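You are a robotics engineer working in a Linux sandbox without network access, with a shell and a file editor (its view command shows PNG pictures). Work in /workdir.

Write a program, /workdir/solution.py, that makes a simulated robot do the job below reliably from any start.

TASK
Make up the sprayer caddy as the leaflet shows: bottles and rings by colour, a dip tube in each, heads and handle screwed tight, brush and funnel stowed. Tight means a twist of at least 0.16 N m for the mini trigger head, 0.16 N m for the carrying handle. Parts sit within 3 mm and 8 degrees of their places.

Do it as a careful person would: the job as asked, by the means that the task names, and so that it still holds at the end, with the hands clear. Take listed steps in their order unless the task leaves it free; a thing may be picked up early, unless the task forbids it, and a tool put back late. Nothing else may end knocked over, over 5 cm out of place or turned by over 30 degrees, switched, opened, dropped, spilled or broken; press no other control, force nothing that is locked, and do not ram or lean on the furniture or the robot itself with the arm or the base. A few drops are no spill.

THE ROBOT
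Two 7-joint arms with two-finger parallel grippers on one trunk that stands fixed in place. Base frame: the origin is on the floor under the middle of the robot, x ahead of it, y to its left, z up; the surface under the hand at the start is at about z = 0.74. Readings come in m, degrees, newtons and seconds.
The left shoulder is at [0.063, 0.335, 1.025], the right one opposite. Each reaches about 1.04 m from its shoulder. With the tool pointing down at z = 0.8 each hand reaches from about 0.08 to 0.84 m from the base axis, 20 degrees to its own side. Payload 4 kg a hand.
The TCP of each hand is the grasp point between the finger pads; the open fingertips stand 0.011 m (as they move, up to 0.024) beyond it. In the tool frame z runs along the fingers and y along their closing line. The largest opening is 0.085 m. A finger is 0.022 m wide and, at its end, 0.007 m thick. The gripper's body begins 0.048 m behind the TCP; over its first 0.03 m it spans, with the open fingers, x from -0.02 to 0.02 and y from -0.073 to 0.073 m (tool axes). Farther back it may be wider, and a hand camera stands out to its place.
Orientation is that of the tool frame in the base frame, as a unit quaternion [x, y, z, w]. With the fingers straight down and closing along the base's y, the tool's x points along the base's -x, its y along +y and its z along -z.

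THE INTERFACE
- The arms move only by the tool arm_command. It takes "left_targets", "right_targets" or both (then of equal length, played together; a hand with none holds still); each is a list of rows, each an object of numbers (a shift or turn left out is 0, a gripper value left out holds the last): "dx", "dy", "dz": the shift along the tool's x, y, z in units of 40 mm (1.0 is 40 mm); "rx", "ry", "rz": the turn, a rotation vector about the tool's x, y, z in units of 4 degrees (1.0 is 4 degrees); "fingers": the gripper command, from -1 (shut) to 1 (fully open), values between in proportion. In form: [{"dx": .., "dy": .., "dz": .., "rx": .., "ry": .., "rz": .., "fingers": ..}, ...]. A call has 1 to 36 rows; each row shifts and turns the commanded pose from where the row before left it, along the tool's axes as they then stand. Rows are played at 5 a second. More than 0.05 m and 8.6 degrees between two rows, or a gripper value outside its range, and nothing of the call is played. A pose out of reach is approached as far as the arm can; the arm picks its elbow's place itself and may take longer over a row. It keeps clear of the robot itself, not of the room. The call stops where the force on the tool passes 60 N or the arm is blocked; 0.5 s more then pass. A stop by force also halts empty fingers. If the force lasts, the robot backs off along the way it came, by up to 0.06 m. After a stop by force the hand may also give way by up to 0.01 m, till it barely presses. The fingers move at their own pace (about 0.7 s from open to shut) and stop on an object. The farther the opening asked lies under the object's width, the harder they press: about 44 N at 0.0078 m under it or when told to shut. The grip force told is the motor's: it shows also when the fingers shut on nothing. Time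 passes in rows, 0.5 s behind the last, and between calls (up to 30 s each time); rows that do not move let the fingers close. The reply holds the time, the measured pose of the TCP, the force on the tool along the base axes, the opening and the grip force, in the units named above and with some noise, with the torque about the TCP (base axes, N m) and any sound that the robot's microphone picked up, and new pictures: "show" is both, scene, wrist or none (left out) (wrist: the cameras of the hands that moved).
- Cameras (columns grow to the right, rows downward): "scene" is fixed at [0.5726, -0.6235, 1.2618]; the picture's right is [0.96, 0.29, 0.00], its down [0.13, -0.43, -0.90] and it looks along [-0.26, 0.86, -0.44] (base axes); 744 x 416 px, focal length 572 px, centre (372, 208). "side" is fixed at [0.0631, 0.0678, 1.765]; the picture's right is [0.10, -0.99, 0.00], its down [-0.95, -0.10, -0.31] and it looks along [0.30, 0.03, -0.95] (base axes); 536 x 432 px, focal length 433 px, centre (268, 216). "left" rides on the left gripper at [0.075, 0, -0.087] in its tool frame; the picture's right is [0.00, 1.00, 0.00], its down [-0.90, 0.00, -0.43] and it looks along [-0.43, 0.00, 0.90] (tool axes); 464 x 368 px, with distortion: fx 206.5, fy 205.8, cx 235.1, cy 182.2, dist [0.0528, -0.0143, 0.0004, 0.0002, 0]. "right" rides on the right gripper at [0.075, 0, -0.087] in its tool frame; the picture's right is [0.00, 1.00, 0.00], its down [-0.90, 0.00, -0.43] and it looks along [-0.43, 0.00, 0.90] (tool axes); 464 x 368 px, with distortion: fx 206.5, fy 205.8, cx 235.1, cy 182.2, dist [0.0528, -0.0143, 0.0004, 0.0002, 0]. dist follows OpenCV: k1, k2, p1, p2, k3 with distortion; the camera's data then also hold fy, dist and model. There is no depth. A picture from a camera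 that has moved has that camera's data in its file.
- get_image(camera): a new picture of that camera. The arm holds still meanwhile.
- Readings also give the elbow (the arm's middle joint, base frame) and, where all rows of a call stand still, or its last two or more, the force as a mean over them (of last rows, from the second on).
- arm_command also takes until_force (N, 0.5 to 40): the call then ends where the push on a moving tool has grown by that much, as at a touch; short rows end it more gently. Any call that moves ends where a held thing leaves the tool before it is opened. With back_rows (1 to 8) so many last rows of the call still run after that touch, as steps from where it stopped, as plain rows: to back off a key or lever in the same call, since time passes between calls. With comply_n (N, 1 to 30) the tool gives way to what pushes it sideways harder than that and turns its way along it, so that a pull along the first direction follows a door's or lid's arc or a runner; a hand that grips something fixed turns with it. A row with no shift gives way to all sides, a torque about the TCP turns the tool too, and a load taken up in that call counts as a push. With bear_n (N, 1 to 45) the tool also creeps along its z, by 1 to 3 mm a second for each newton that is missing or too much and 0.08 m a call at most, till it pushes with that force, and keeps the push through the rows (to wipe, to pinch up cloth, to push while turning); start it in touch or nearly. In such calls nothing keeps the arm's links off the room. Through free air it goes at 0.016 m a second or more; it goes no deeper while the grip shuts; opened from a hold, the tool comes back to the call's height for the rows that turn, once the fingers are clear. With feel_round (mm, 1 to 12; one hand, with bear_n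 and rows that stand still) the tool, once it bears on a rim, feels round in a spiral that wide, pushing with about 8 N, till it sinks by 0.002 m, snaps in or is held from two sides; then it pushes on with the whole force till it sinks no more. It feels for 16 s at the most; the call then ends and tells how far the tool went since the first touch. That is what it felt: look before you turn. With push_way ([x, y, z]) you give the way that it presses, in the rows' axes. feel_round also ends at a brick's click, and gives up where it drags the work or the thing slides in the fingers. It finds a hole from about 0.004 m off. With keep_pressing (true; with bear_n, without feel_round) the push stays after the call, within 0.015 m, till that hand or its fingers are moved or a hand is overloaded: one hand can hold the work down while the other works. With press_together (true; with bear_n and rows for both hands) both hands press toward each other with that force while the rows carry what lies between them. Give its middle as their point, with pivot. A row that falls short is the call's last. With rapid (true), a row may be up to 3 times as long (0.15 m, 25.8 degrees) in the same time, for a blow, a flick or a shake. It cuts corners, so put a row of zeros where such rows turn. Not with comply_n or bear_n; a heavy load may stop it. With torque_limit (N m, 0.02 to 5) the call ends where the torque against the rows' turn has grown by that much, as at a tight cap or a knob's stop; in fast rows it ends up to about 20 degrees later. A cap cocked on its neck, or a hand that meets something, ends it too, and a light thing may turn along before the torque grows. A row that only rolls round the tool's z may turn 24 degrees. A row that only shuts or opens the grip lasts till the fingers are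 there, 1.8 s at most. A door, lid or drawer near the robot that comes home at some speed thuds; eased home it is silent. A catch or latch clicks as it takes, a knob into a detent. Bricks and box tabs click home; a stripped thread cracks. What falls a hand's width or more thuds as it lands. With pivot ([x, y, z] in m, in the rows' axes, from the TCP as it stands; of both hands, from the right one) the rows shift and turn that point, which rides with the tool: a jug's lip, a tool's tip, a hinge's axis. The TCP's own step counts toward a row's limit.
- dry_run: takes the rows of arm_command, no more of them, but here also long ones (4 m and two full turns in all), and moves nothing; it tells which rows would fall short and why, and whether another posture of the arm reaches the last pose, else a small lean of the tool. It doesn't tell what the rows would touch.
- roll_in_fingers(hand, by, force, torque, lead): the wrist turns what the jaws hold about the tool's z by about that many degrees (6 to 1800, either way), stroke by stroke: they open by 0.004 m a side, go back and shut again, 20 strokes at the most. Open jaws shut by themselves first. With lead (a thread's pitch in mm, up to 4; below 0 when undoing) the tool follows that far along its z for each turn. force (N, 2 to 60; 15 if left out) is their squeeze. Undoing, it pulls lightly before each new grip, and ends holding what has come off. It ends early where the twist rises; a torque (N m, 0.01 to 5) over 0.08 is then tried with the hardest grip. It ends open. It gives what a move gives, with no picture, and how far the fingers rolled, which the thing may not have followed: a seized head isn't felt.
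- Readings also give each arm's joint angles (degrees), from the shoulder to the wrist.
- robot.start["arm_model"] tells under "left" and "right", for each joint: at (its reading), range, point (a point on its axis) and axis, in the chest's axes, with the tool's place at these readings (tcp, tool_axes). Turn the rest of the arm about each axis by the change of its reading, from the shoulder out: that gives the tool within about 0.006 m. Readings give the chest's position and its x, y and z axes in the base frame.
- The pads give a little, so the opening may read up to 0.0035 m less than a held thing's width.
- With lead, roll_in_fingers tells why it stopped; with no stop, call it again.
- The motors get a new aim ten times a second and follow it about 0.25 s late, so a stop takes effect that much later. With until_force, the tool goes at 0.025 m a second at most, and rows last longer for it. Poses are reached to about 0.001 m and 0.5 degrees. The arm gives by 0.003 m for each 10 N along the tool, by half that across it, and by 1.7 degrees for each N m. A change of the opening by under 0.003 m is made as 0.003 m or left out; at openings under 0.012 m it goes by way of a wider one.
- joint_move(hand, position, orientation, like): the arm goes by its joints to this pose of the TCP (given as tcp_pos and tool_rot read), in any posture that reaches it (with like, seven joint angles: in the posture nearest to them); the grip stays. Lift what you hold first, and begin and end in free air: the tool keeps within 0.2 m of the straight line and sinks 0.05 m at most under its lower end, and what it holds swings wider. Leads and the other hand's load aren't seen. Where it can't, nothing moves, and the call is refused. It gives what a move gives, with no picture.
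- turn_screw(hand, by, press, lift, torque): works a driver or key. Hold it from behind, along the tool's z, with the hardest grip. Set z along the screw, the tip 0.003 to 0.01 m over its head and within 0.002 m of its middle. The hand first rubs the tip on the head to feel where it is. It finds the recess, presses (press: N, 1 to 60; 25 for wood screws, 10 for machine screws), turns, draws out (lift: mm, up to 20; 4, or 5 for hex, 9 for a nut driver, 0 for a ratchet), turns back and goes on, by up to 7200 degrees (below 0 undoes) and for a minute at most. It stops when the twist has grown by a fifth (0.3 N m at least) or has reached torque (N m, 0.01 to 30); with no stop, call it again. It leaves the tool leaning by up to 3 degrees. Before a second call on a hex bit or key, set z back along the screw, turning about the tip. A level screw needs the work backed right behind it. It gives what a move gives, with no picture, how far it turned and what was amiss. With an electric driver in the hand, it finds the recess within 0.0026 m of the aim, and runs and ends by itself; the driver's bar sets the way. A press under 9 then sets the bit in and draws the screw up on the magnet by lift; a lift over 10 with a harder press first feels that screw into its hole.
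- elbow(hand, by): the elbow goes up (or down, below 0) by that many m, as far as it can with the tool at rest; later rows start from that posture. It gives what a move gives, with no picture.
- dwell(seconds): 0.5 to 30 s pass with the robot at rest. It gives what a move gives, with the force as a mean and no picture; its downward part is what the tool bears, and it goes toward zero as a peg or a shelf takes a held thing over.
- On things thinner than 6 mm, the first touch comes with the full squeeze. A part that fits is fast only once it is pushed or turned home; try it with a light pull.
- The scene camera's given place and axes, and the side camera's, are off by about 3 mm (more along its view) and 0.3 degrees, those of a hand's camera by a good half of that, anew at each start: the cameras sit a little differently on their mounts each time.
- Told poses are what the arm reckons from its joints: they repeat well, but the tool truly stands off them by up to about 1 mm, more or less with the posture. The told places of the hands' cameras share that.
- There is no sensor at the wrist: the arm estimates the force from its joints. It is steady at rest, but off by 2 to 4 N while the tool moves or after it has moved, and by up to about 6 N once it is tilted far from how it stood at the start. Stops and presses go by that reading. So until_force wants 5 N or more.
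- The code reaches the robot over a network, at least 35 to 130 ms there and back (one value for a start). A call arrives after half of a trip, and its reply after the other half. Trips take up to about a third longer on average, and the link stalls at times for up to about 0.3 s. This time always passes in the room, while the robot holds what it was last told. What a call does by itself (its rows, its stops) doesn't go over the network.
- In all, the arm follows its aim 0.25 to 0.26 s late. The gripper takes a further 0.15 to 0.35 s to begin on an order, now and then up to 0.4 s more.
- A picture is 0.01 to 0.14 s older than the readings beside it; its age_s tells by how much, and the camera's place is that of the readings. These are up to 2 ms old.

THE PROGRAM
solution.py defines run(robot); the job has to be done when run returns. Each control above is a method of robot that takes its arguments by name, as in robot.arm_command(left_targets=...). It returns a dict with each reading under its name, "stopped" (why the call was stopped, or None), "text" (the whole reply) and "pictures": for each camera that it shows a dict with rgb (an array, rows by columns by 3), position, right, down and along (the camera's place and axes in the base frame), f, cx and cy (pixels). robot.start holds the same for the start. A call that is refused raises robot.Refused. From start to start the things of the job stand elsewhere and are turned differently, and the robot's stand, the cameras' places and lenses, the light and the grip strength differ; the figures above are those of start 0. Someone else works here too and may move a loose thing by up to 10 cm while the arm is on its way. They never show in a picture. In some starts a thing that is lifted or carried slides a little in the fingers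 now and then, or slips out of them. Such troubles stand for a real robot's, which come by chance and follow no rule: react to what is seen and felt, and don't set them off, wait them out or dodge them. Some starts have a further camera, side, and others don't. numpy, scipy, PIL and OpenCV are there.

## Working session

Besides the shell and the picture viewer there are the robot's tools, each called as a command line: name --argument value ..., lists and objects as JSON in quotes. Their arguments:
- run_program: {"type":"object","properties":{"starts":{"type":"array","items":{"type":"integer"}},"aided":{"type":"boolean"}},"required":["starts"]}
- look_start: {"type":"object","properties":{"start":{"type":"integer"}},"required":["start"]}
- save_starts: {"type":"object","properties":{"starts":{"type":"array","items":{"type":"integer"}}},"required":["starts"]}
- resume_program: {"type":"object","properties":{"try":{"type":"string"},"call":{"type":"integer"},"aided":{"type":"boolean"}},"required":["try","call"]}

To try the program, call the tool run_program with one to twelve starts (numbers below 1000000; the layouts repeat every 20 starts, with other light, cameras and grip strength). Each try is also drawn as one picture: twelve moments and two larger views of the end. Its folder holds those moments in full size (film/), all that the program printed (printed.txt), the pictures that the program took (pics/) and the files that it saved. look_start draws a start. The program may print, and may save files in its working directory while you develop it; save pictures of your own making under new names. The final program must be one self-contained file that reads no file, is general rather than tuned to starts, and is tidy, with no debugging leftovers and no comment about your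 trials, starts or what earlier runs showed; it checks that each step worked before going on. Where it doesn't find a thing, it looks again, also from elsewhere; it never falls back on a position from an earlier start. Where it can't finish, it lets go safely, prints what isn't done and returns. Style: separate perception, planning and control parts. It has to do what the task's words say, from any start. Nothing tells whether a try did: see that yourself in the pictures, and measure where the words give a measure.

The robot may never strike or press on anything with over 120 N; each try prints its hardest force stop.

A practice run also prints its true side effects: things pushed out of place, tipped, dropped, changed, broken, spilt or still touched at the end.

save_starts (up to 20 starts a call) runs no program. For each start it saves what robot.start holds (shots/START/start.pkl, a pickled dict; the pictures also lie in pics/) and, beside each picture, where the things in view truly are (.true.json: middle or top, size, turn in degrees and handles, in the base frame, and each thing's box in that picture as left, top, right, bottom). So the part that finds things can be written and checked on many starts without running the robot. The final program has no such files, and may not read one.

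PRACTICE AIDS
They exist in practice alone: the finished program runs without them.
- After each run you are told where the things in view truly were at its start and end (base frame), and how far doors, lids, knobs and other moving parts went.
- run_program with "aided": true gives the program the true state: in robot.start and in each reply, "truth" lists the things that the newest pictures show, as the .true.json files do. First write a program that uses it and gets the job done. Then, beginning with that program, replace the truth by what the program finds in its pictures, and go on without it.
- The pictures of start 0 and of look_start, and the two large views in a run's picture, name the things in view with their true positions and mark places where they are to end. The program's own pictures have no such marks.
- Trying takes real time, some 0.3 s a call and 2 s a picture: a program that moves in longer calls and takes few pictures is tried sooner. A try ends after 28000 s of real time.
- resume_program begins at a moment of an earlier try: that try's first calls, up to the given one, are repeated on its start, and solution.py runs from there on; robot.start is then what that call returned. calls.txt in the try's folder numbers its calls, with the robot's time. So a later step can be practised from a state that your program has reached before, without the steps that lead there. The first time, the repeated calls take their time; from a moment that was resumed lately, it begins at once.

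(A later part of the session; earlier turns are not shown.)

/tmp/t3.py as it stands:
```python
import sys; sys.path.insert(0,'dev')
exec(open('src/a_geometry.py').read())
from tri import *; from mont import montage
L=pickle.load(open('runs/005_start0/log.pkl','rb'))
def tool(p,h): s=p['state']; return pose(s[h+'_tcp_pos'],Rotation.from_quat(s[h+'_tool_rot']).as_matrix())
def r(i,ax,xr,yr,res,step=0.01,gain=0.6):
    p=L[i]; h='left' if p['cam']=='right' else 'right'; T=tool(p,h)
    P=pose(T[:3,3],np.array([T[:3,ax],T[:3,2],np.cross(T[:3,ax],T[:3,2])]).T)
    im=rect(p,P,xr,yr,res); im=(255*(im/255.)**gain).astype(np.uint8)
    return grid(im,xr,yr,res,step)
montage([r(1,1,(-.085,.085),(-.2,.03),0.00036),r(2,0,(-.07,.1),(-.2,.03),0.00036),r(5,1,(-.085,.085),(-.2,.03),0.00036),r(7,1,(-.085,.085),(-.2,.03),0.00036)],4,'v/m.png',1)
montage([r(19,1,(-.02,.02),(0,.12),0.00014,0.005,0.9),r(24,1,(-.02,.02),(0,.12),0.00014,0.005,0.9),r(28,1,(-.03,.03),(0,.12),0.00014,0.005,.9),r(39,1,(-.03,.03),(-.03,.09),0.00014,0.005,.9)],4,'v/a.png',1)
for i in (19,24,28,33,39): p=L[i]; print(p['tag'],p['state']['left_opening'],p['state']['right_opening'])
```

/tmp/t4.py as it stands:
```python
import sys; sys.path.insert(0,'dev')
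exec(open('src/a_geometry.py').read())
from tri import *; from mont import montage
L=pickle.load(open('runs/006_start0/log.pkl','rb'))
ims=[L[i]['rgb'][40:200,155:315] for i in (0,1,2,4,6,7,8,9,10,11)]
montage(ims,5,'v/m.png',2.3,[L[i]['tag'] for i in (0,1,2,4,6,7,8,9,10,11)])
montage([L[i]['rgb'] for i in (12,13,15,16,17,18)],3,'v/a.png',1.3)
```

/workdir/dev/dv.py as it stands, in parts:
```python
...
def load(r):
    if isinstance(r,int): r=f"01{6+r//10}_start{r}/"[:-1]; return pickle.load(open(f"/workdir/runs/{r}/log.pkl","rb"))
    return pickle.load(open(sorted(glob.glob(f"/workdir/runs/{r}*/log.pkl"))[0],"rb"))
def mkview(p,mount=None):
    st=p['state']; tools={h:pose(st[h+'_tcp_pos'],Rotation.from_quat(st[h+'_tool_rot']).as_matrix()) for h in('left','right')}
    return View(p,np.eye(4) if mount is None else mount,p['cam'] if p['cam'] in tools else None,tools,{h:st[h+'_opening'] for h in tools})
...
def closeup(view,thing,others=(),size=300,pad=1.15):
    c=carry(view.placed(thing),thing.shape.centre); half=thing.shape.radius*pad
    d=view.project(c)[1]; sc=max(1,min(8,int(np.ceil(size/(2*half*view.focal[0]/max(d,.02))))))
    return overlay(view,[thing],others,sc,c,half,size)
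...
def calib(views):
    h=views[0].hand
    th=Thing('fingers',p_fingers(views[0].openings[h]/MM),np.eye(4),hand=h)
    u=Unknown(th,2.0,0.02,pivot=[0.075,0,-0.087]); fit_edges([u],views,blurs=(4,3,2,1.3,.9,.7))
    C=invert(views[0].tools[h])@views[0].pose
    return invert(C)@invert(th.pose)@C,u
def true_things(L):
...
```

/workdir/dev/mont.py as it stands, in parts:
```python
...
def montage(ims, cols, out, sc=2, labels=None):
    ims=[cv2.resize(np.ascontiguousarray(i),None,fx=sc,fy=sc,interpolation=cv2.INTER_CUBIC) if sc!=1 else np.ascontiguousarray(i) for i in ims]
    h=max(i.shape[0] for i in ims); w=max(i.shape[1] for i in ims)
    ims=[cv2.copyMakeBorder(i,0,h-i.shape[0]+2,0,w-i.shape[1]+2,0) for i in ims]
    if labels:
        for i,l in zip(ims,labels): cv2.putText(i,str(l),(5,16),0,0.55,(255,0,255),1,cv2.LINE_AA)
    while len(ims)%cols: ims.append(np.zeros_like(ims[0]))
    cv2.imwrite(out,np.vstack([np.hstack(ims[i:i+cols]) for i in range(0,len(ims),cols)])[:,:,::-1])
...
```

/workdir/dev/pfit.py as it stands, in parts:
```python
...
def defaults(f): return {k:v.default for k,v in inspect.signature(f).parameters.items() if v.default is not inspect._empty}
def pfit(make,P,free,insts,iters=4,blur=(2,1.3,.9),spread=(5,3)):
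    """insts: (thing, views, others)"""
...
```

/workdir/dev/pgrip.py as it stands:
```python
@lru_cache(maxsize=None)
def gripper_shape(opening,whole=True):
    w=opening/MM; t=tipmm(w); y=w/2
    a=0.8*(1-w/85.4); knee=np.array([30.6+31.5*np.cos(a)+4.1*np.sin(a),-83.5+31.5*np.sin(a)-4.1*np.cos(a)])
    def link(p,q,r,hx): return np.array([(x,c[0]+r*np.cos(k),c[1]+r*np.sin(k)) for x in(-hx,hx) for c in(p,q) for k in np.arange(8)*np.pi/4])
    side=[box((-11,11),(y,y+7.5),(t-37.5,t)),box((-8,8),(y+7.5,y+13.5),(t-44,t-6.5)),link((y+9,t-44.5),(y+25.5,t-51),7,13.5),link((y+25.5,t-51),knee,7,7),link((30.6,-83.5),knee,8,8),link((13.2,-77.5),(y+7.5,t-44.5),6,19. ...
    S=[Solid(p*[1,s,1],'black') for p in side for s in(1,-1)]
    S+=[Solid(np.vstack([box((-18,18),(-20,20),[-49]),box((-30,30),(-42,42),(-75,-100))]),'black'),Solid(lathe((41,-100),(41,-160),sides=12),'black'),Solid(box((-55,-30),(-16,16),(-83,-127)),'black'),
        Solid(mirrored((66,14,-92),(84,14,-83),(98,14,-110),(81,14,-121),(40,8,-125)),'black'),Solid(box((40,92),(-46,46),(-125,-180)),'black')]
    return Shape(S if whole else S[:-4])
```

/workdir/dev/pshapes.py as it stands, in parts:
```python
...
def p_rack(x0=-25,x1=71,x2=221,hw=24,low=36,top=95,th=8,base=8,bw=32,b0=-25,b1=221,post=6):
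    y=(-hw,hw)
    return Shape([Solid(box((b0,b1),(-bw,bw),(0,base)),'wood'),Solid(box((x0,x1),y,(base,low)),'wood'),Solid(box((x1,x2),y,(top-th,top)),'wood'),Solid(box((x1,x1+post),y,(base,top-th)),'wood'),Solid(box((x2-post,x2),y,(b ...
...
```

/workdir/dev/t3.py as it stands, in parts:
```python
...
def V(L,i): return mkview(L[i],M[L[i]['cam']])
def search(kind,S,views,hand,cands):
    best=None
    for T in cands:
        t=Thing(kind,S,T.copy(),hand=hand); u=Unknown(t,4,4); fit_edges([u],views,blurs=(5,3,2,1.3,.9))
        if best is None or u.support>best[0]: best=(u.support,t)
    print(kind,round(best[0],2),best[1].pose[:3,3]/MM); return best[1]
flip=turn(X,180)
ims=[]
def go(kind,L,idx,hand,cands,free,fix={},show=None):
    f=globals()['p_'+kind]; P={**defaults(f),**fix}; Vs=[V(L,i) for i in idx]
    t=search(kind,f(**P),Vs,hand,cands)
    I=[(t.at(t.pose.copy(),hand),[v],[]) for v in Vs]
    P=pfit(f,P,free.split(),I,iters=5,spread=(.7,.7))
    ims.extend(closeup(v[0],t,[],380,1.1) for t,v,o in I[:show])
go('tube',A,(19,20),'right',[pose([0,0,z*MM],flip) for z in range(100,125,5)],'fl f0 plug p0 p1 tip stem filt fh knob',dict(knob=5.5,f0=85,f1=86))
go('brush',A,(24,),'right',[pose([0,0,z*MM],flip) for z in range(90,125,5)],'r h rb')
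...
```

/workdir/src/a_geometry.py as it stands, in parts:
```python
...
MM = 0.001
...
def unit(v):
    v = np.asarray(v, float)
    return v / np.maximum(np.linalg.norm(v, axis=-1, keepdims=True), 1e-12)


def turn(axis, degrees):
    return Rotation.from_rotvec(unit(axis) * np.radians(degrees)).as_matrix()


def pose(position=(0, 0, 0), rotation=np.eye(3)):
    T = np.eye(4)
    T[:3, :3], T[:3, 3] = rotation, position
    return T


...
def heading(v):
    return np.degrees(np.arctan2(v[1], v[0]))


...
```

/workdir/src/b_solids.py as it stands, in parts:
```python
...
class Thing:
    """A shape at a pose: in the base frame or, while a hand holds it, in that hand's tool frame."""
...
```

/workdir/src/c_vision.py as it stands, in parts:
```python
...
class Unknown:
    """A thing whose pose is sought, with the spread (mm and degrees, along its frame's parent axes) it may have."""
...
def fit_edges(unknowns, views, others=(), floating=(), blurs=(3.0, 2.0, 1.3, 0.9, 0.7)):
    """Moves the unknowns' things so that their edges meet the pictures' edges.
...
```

View /workdir/v/m.png

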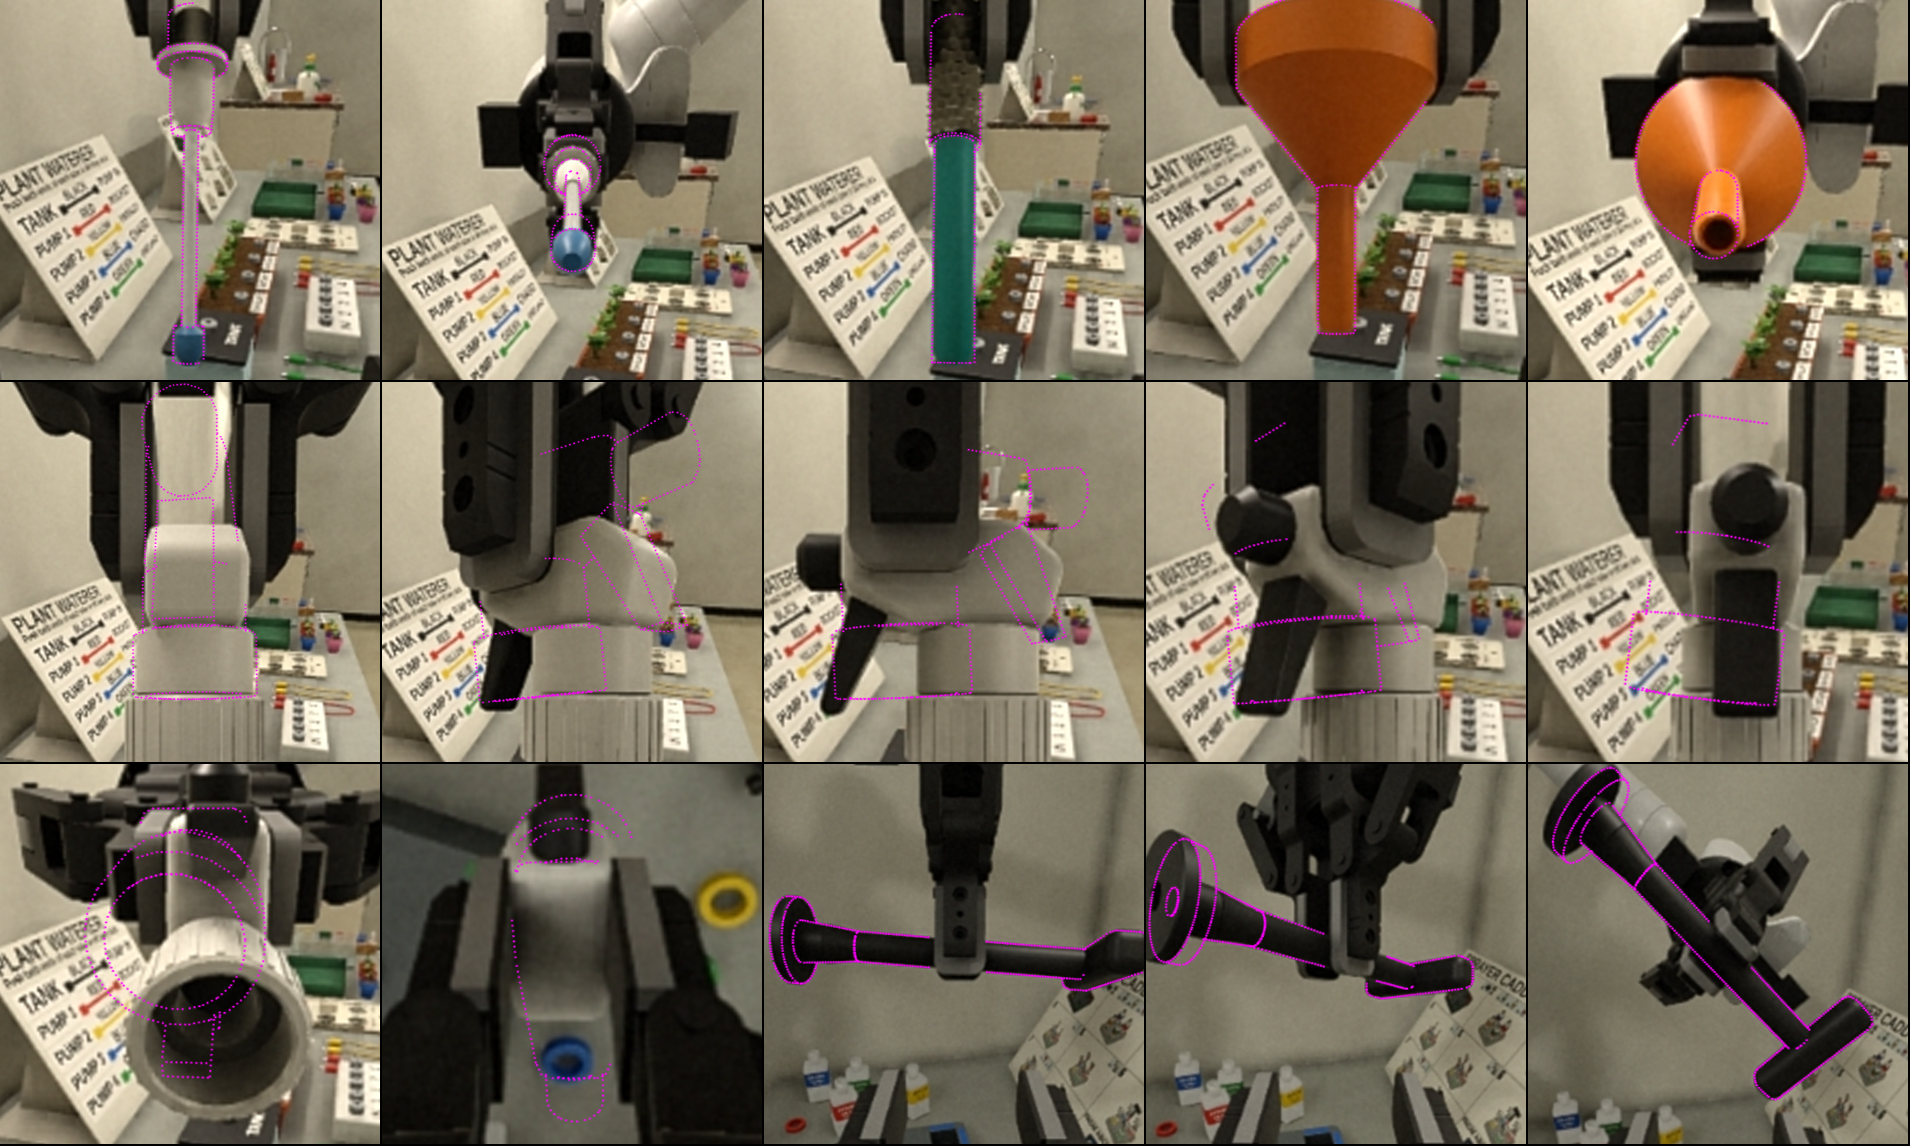

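```bash
cd /workdir/dev; python - <<'E'
s=open('t3.py').read()
i=s.index("go('tube'")
s=s[:i]+'''
f=p_head; P=defaults(f); Vs=[V(B,i) for i in (6,7,8,9,10,11,5)]
t=search('head',f(**P),[Vs[2]],'right',[pose([0,0,z*MM],flip@turn(Z,a)) for z in range(50,70,4) for a in(0,180)])
I=[]
for v in Vs:
    tt=t.at(t.pose.copy(),'right'); fit_edges([Unknown(tt,2,1)],[v],blurs=(8,6,4,3,2)); I.append((tt,[v],[]))
P=pfit(f,P,'ch nr nh bore rad ax az bx bz tx tz fx fz1 fz0 ux uz wb wt wf n1 nz nzr t0x t0z t1x t1z t2x t2z t3x t3z tw'.split(),I,iters=6,spread=(.7,.7))
ims.extend(closeup(v[0],t,[],460,1.1) for t,v,o in I)
montage(ims,4,'/workdir/v/m.png',1)
'''
open('t4.py','w').write(s)
E
time python t4.py
```

```text
head 0.43 [ 4.643  7.381 63.238]
0 support 0.393
1 support 0.41
2 support 0.428
3 support 0.425
4 support 0.423
5 support 0.441
ch=12.70(±0.09), nr=11.87(±0.07), nh=26.05(±0.11), bore=10.80(±0.09), rad=2.73(±0.18), ax=-7.60(±0.62), az=28.39(±0.48), bx=-11.58(±0.34), bz=36.13(±0.55), tx=-5.27(±0.73), tz=43.10(±0.35), fx=22.21(±0.31), fz1=40.23(±0.30), fz0=33.98(±0.31), ux=9.54(±1.56), uz=29.87(±0.67), wb=6.65(±0.20), wt=6.55(±0.24), wf=5.51(±0.22), n1=36.53(±0.27), nz=37.11(±0.18), nzr=4.56(±0.11), t0x=18.77(±0.23), t0z=29.08(±0.32), t1x=24.16(±0.24), t1z=31.78(±0.21), t2x=30.47(±0.18), t2z=10.28(±0.28), t3x=26.40(±0.20), t3z=8.84(±0.16), tw=4.52(±0.08)
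real	0m5.767s
user	0m5.816s
sys	0m0.134s
```

View /workdir/v/m.png

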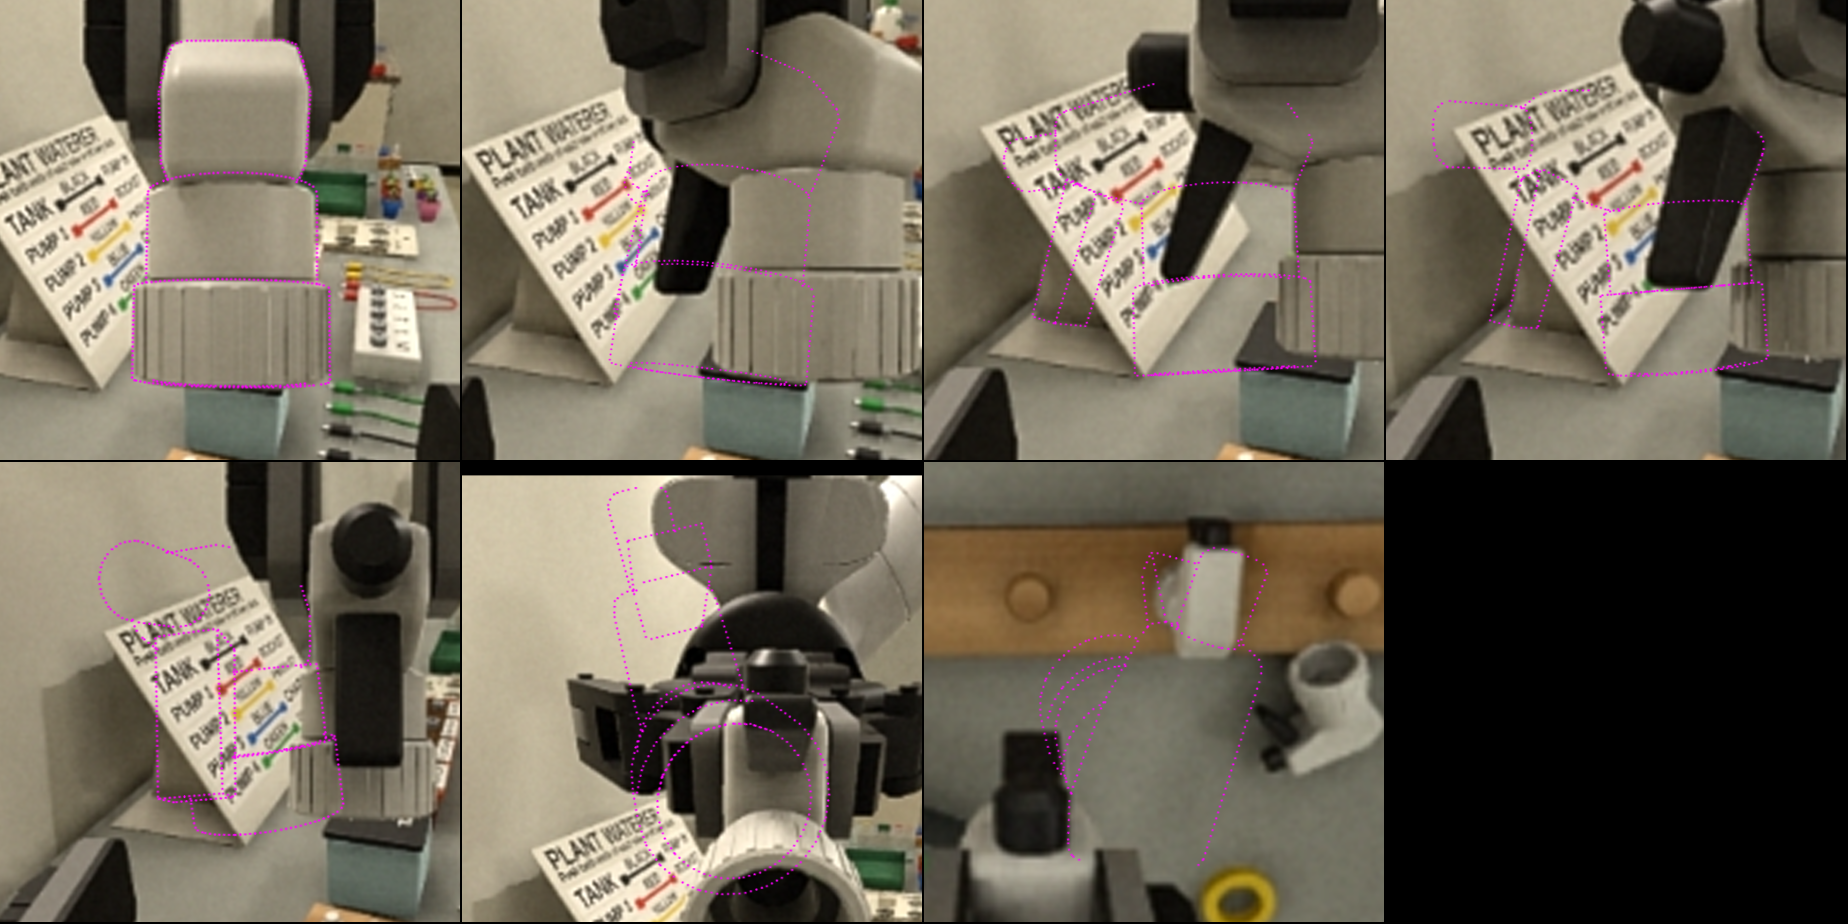

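```bash
cd /workdir/dev; sed -i "s/for z in range(50,70,4) for a in(0,180)\])/for z in (56,60) for a in(0,180) for x in (-14,-10,-6,6,10,14)])/; s/\[pose(\[0,0,z\*MM\],flip@turn(Z,a))/[pose([x*MM,0,z*MM],flip@turn(Z,a))/; s/\[Vs\[2\]\],'right'/Vs[1:4],'right'/" t4.py; python t4.py
```

```text
head 0.56 [-17.244  -0.389  58.367]
0 support 0.655
1 support 0.73
2 support 0.752
3 support 0.751
4 support 0.741
5 support 0.766
ch=13.07(±0.07), nr=12.27(±0.07), nh=25.43(±0.09), bore=10.52(±0.08), rad=2.77(±0.14), ax=-10.38(±0.26), az=28.60(±0.22), bx=-12.33(±0.26), bz=36.81(±0.34), tx=-5.26(±0.25), tz=43.05(±0.18), fx=24.99(±0.30), fz1=41.50(±0.29), fz0=36.36(±0.35), ux=11.51(±0.99), uz=31.11(±0.31), wb=6.52(±0.14), wt=6.48(±0.21), wf=6.07(±0.18), n1=34.00(±0.15), nz=38.60(±0.14), nzr=5.17(±0.08), t0x=17.70(±0.14), t0z=28.19(±0.23), t1x=24.08(±0.20), t1z=31.45(±0.16), t2x=30.02(±0.11), t2z=9.34(±0.18), t3x=26.36(±0.17), t3z=9.35(±0.31), tw=4.65(±0.06)
```

View /workdir/v/m.png

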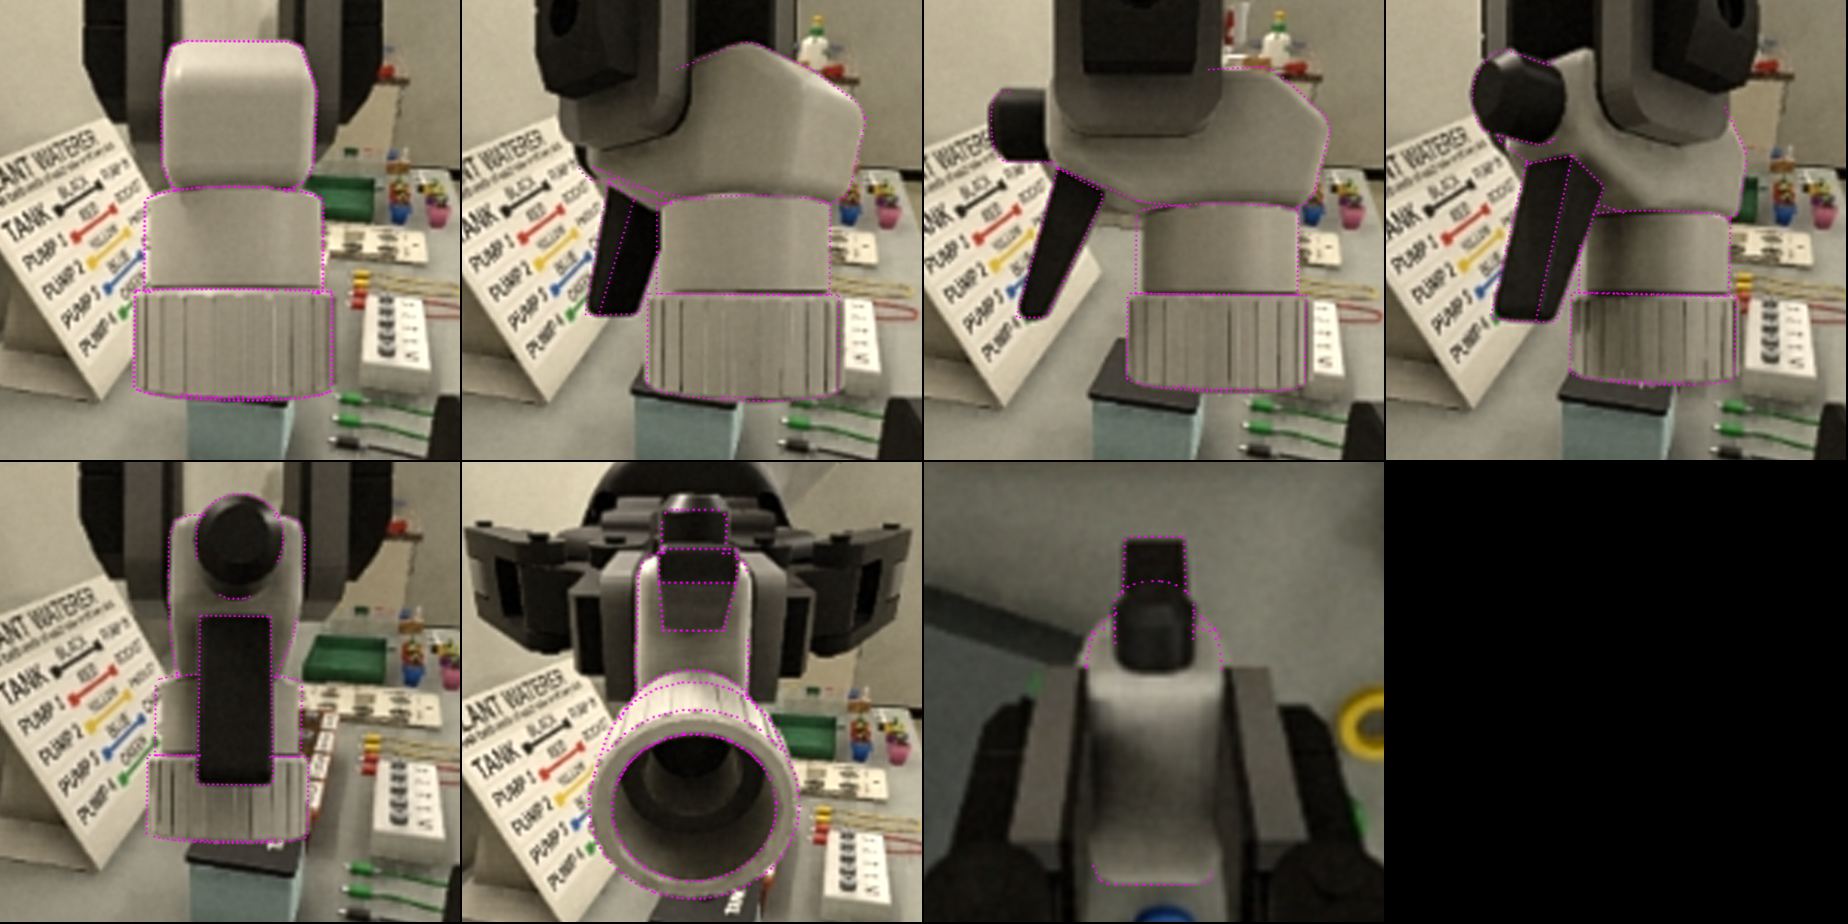

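```bash
cd /workdir/dev; cat > t5.py <<'E'
from pfit import *
I=[];ims=[]
for s in (0,1,4,8,12,13,15,18):
    L=load(s); TT=true_things(L); M=calib([mkview(L[i]) for i in (4,12)])[0]
    tb=[t for t in TT if t.kind=='tube']; d=unit(tb[0].pose[:3,3]-tb[3].pose[:3,3]); c=np.mean([t.pose[:3,3] for t in tb],0)-0.144*d
    t=Thing('rack',p_rack(),pose([*c[:2],TABLE],turn(Z,heading(d))))
    V=[mkview(L[i],M) for i in (2,13,16,17,18,19)]
    if s==0: A=load('004'); V+=[mkview(A[i],M) for i in range(15,23)]; V0=V[6:]
    I.append((t,V,TT))
P=pfit(p_rack,defaults(p_rack),'x0 x1 x2 hw low top th base bw b0 b1 post'.split(),I,iters=5,spread=((.3,.3,.01),(.01,.01,.2)))
montage([closeup(v,I[0][0],I[0][2],460,.9) for v in V0],4,'/workdir/v/m.png',1)
E
python t5.py
```

```text
0 support 0.457
1 support 0.582
2 support 0.721
3 support 0.767
4 support 0.781
x0=-27.14(±0.17), x1=69.45(±0.08), x2=222.10(±0.06), hw=25.01(±0.02), low=31.04(±0.13), top=94.52(±0.03), th=9.37(±0.06), base=8.06(±0.09), bw=34.72(±0.04), b0=-25.70(±0.13), b1=221.34(±0.09), post=7.17(±0.06)
```

View /workdir/v/m.png

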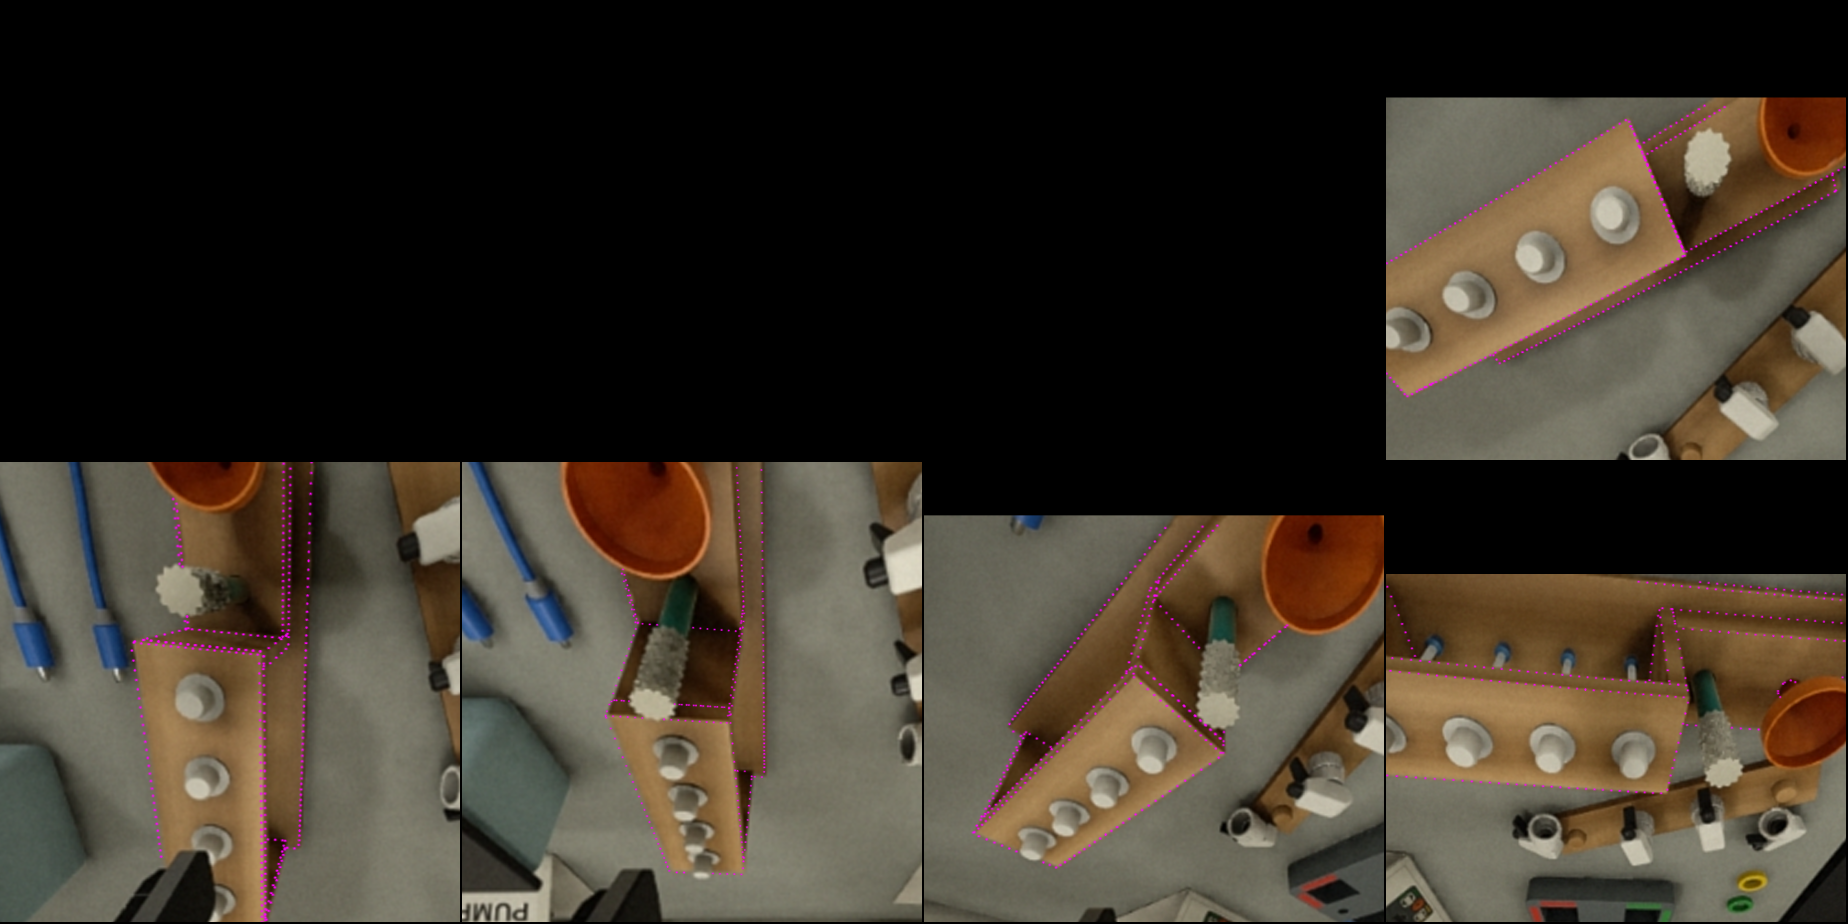

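```bash
cd /workdir/dev; python - <<'E'
from dv import *
ims=[]
for s in range(20):
    L=load(s); ims.append(L[20]['rgb'][20:400,150:744]); 
montage(ims,4,'/workdir/v/m.png',0.8,list(range(20)))
ims=[]
for s in range(20):
    L=load(s); ims.append(L[5]['rgb'][:270]); 
montage(ims,4,'/workdir/v/m2.png',1,list(range(20)))
E
```

```text
(no output)
```

View /workdir/v/m.png

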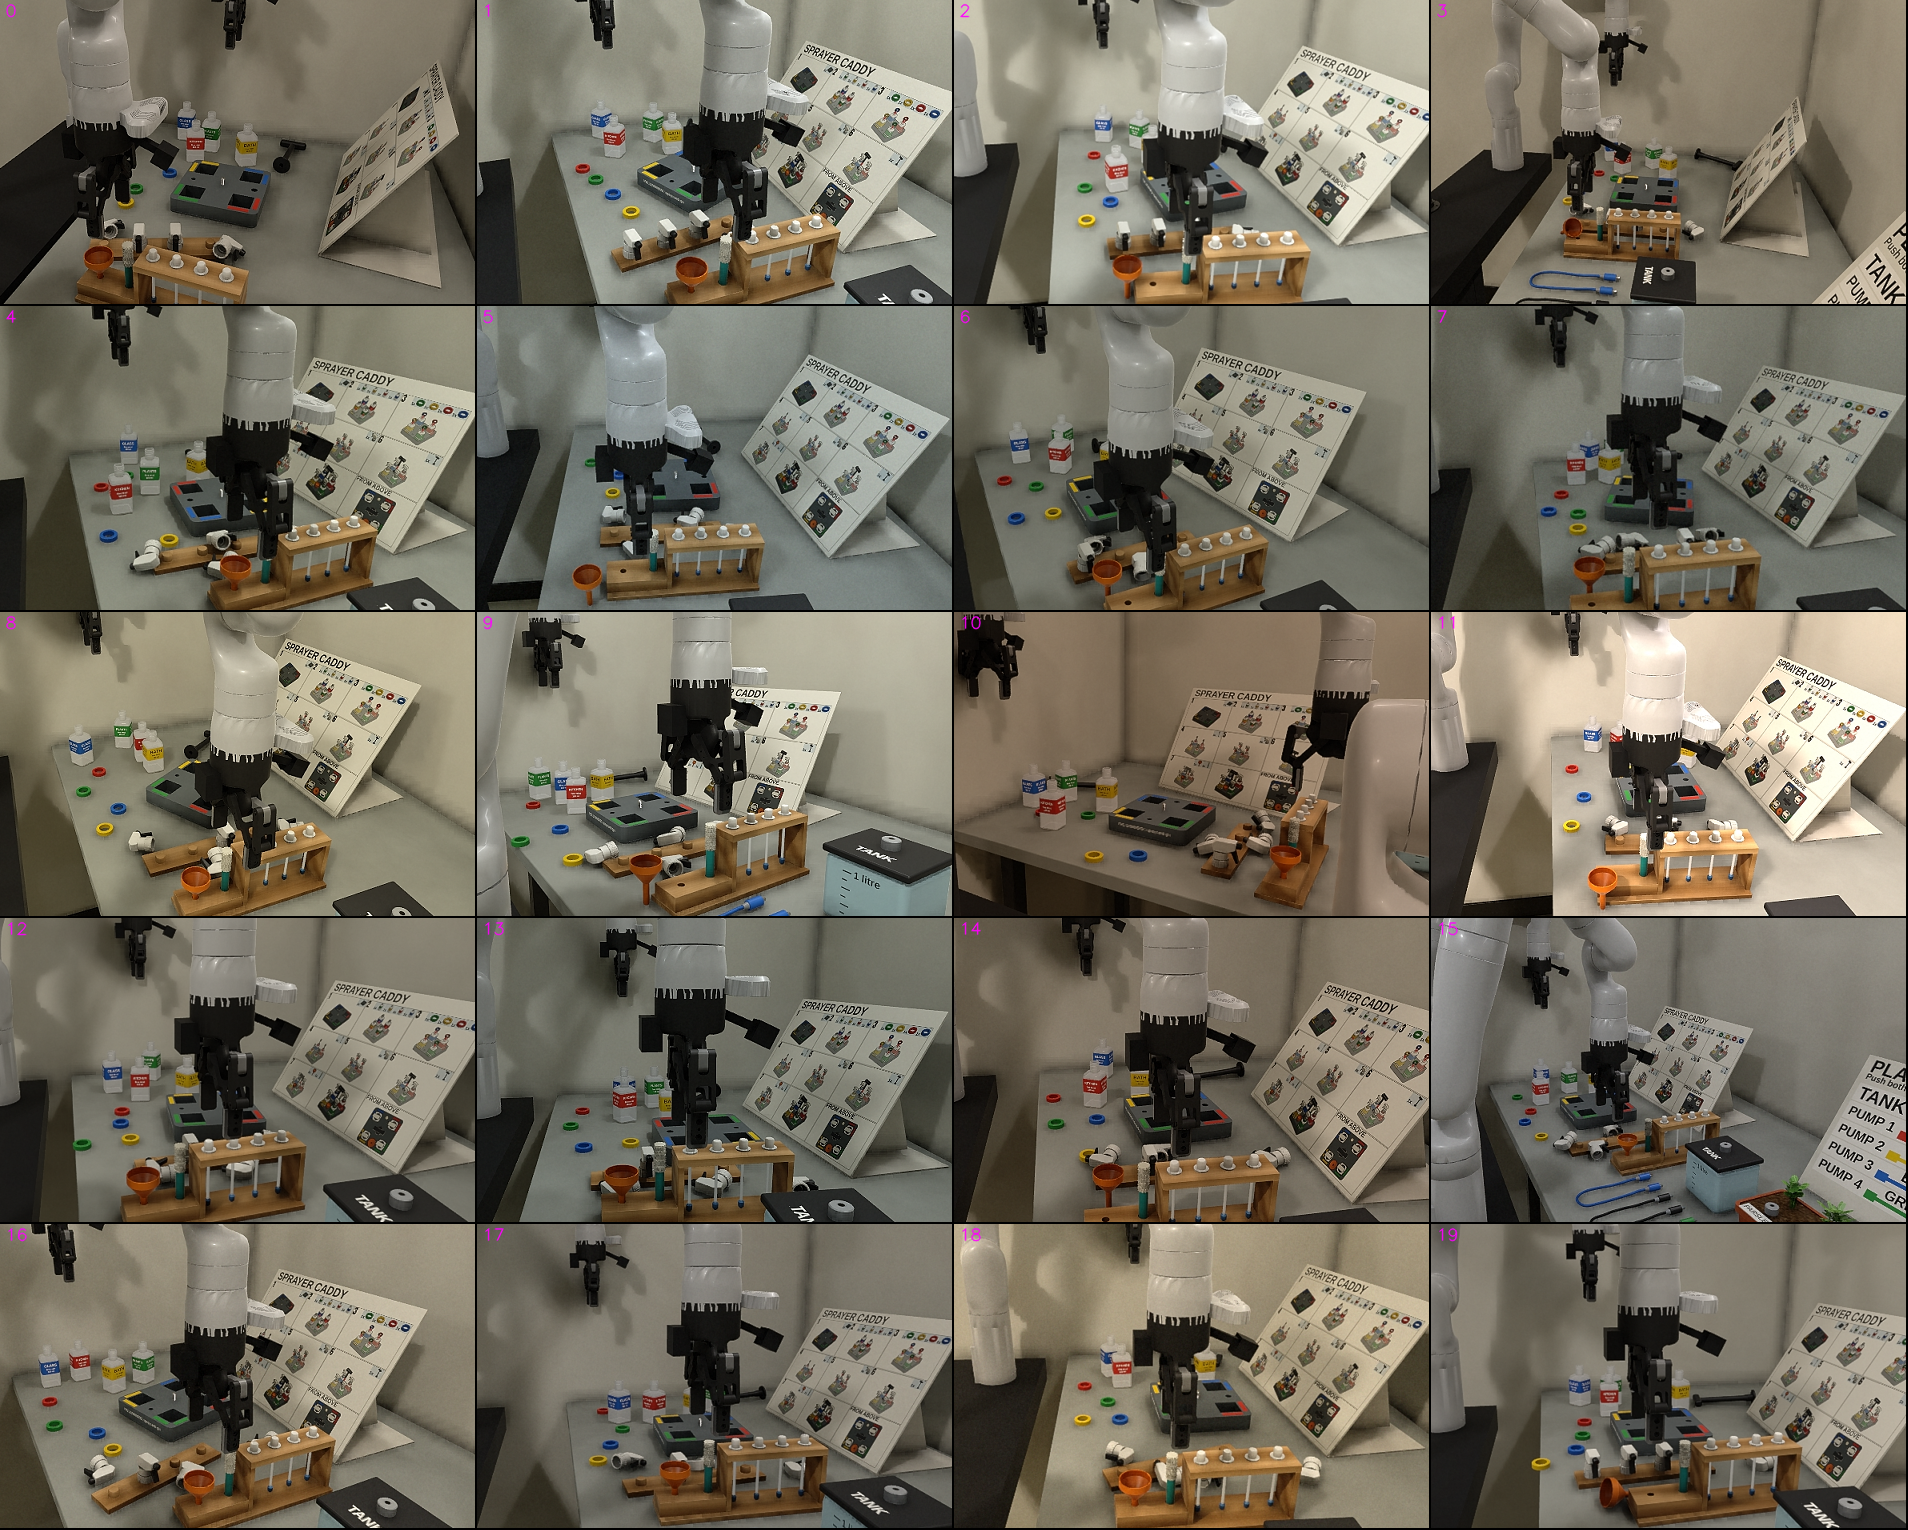

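View /workdir/v/m2.png

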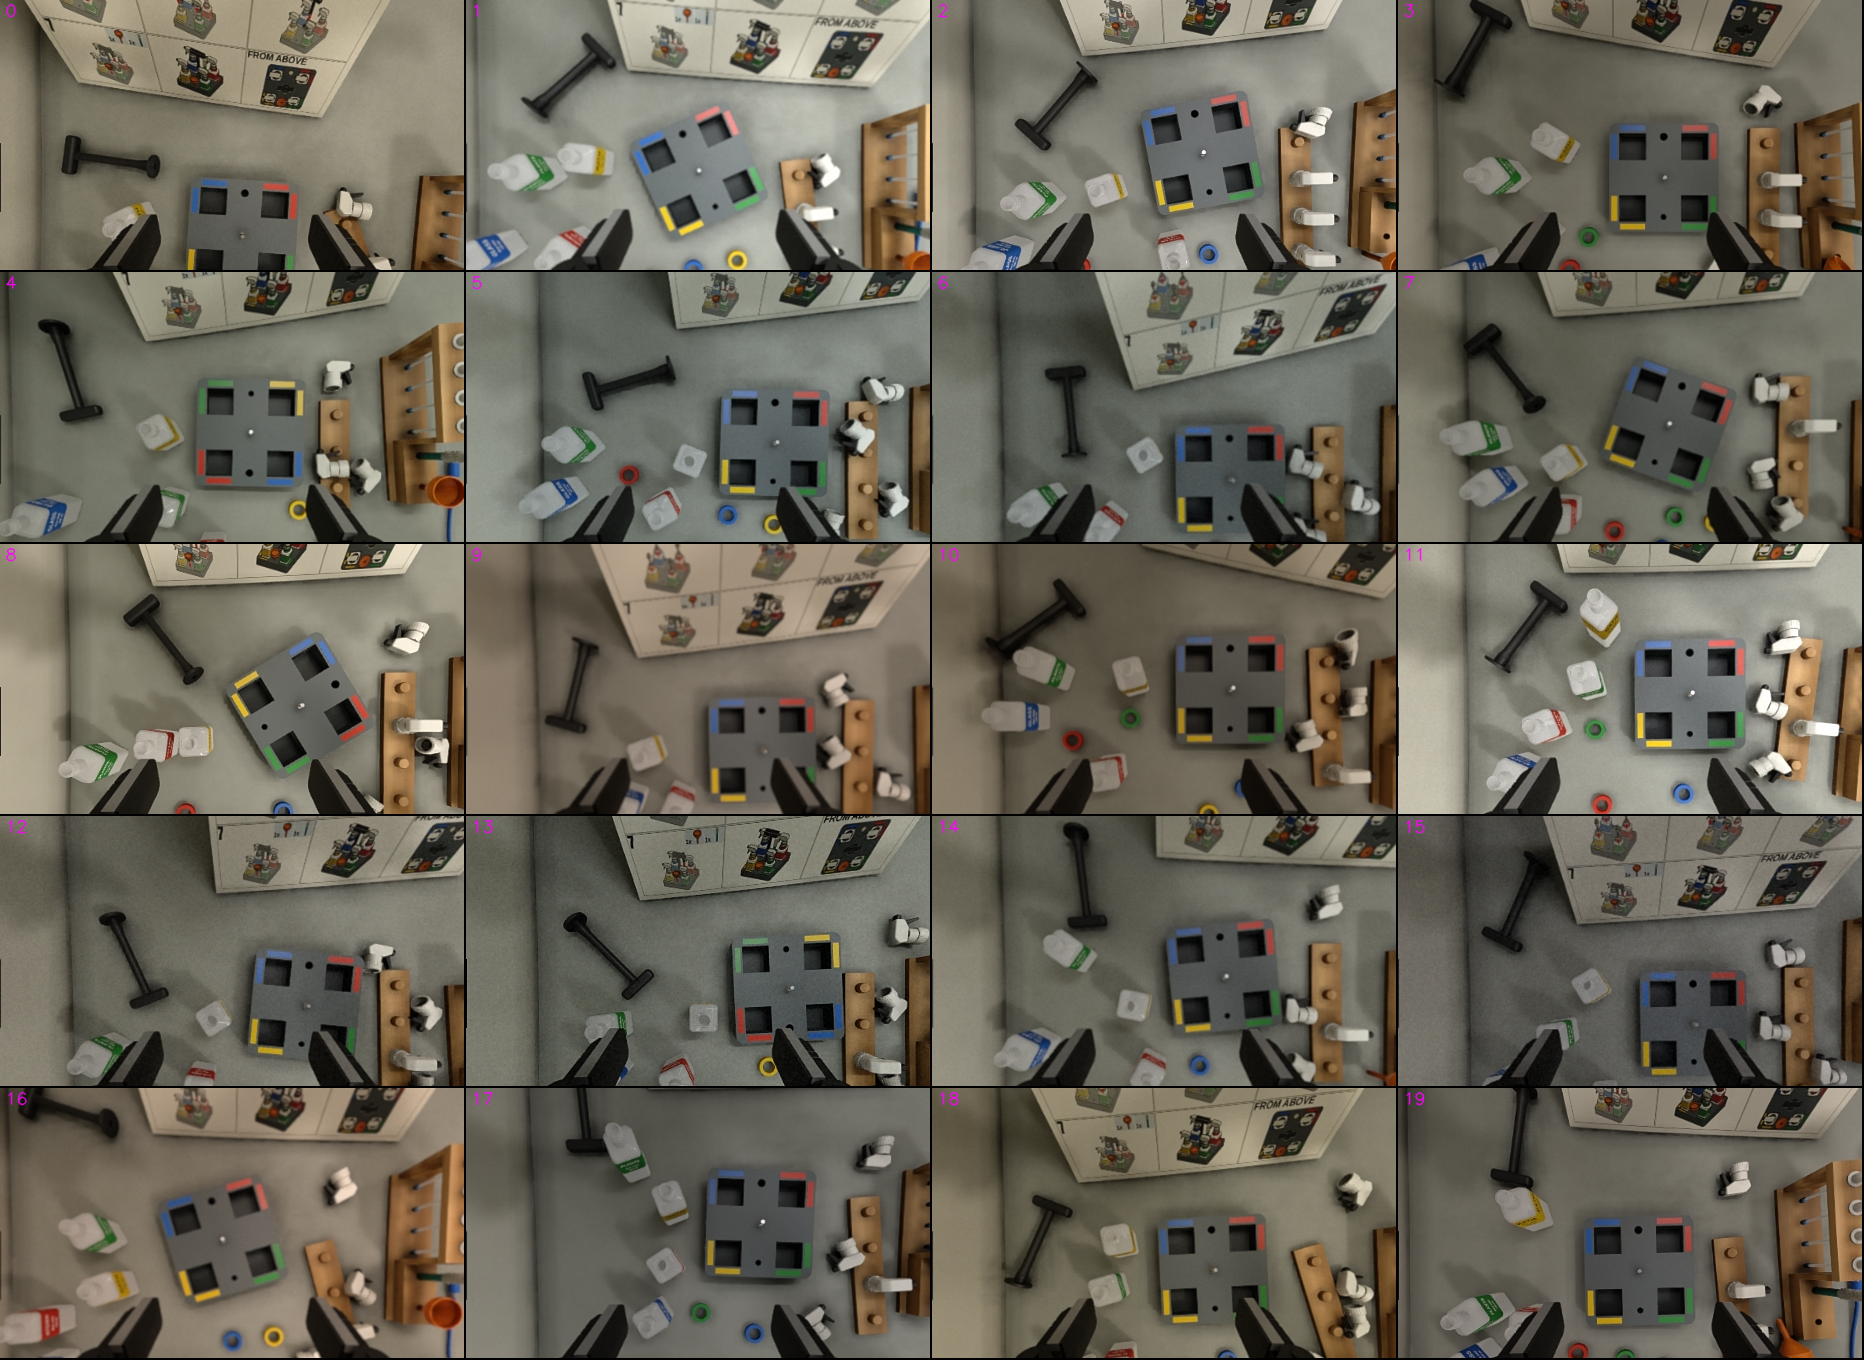

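```bash
cd /workdir/dev; python - <<'E'
from dv import *
L=load(1); v=mkview(L[20]); S=L[0]['start']
print(S['pictures'].keys())
ims=[]
def st(s,c):
    S=load(s)[0]['start']; p=dict(S['pictures'][c]); p['cam']=c; p['state']=S; return mkview(p)
from scipy.optimize import least_squares
v=st(1,'scene'); cv2.imwrite('/workdir/v/m.png',cv2.resize(v.rgb,None,fx=2.5,fy=2.5,interpolation=cv2.INTER_CUBIC)[...,::-1])
E
```

```text
dict_keys(['scene', 'right', 'left', 'side'])
```

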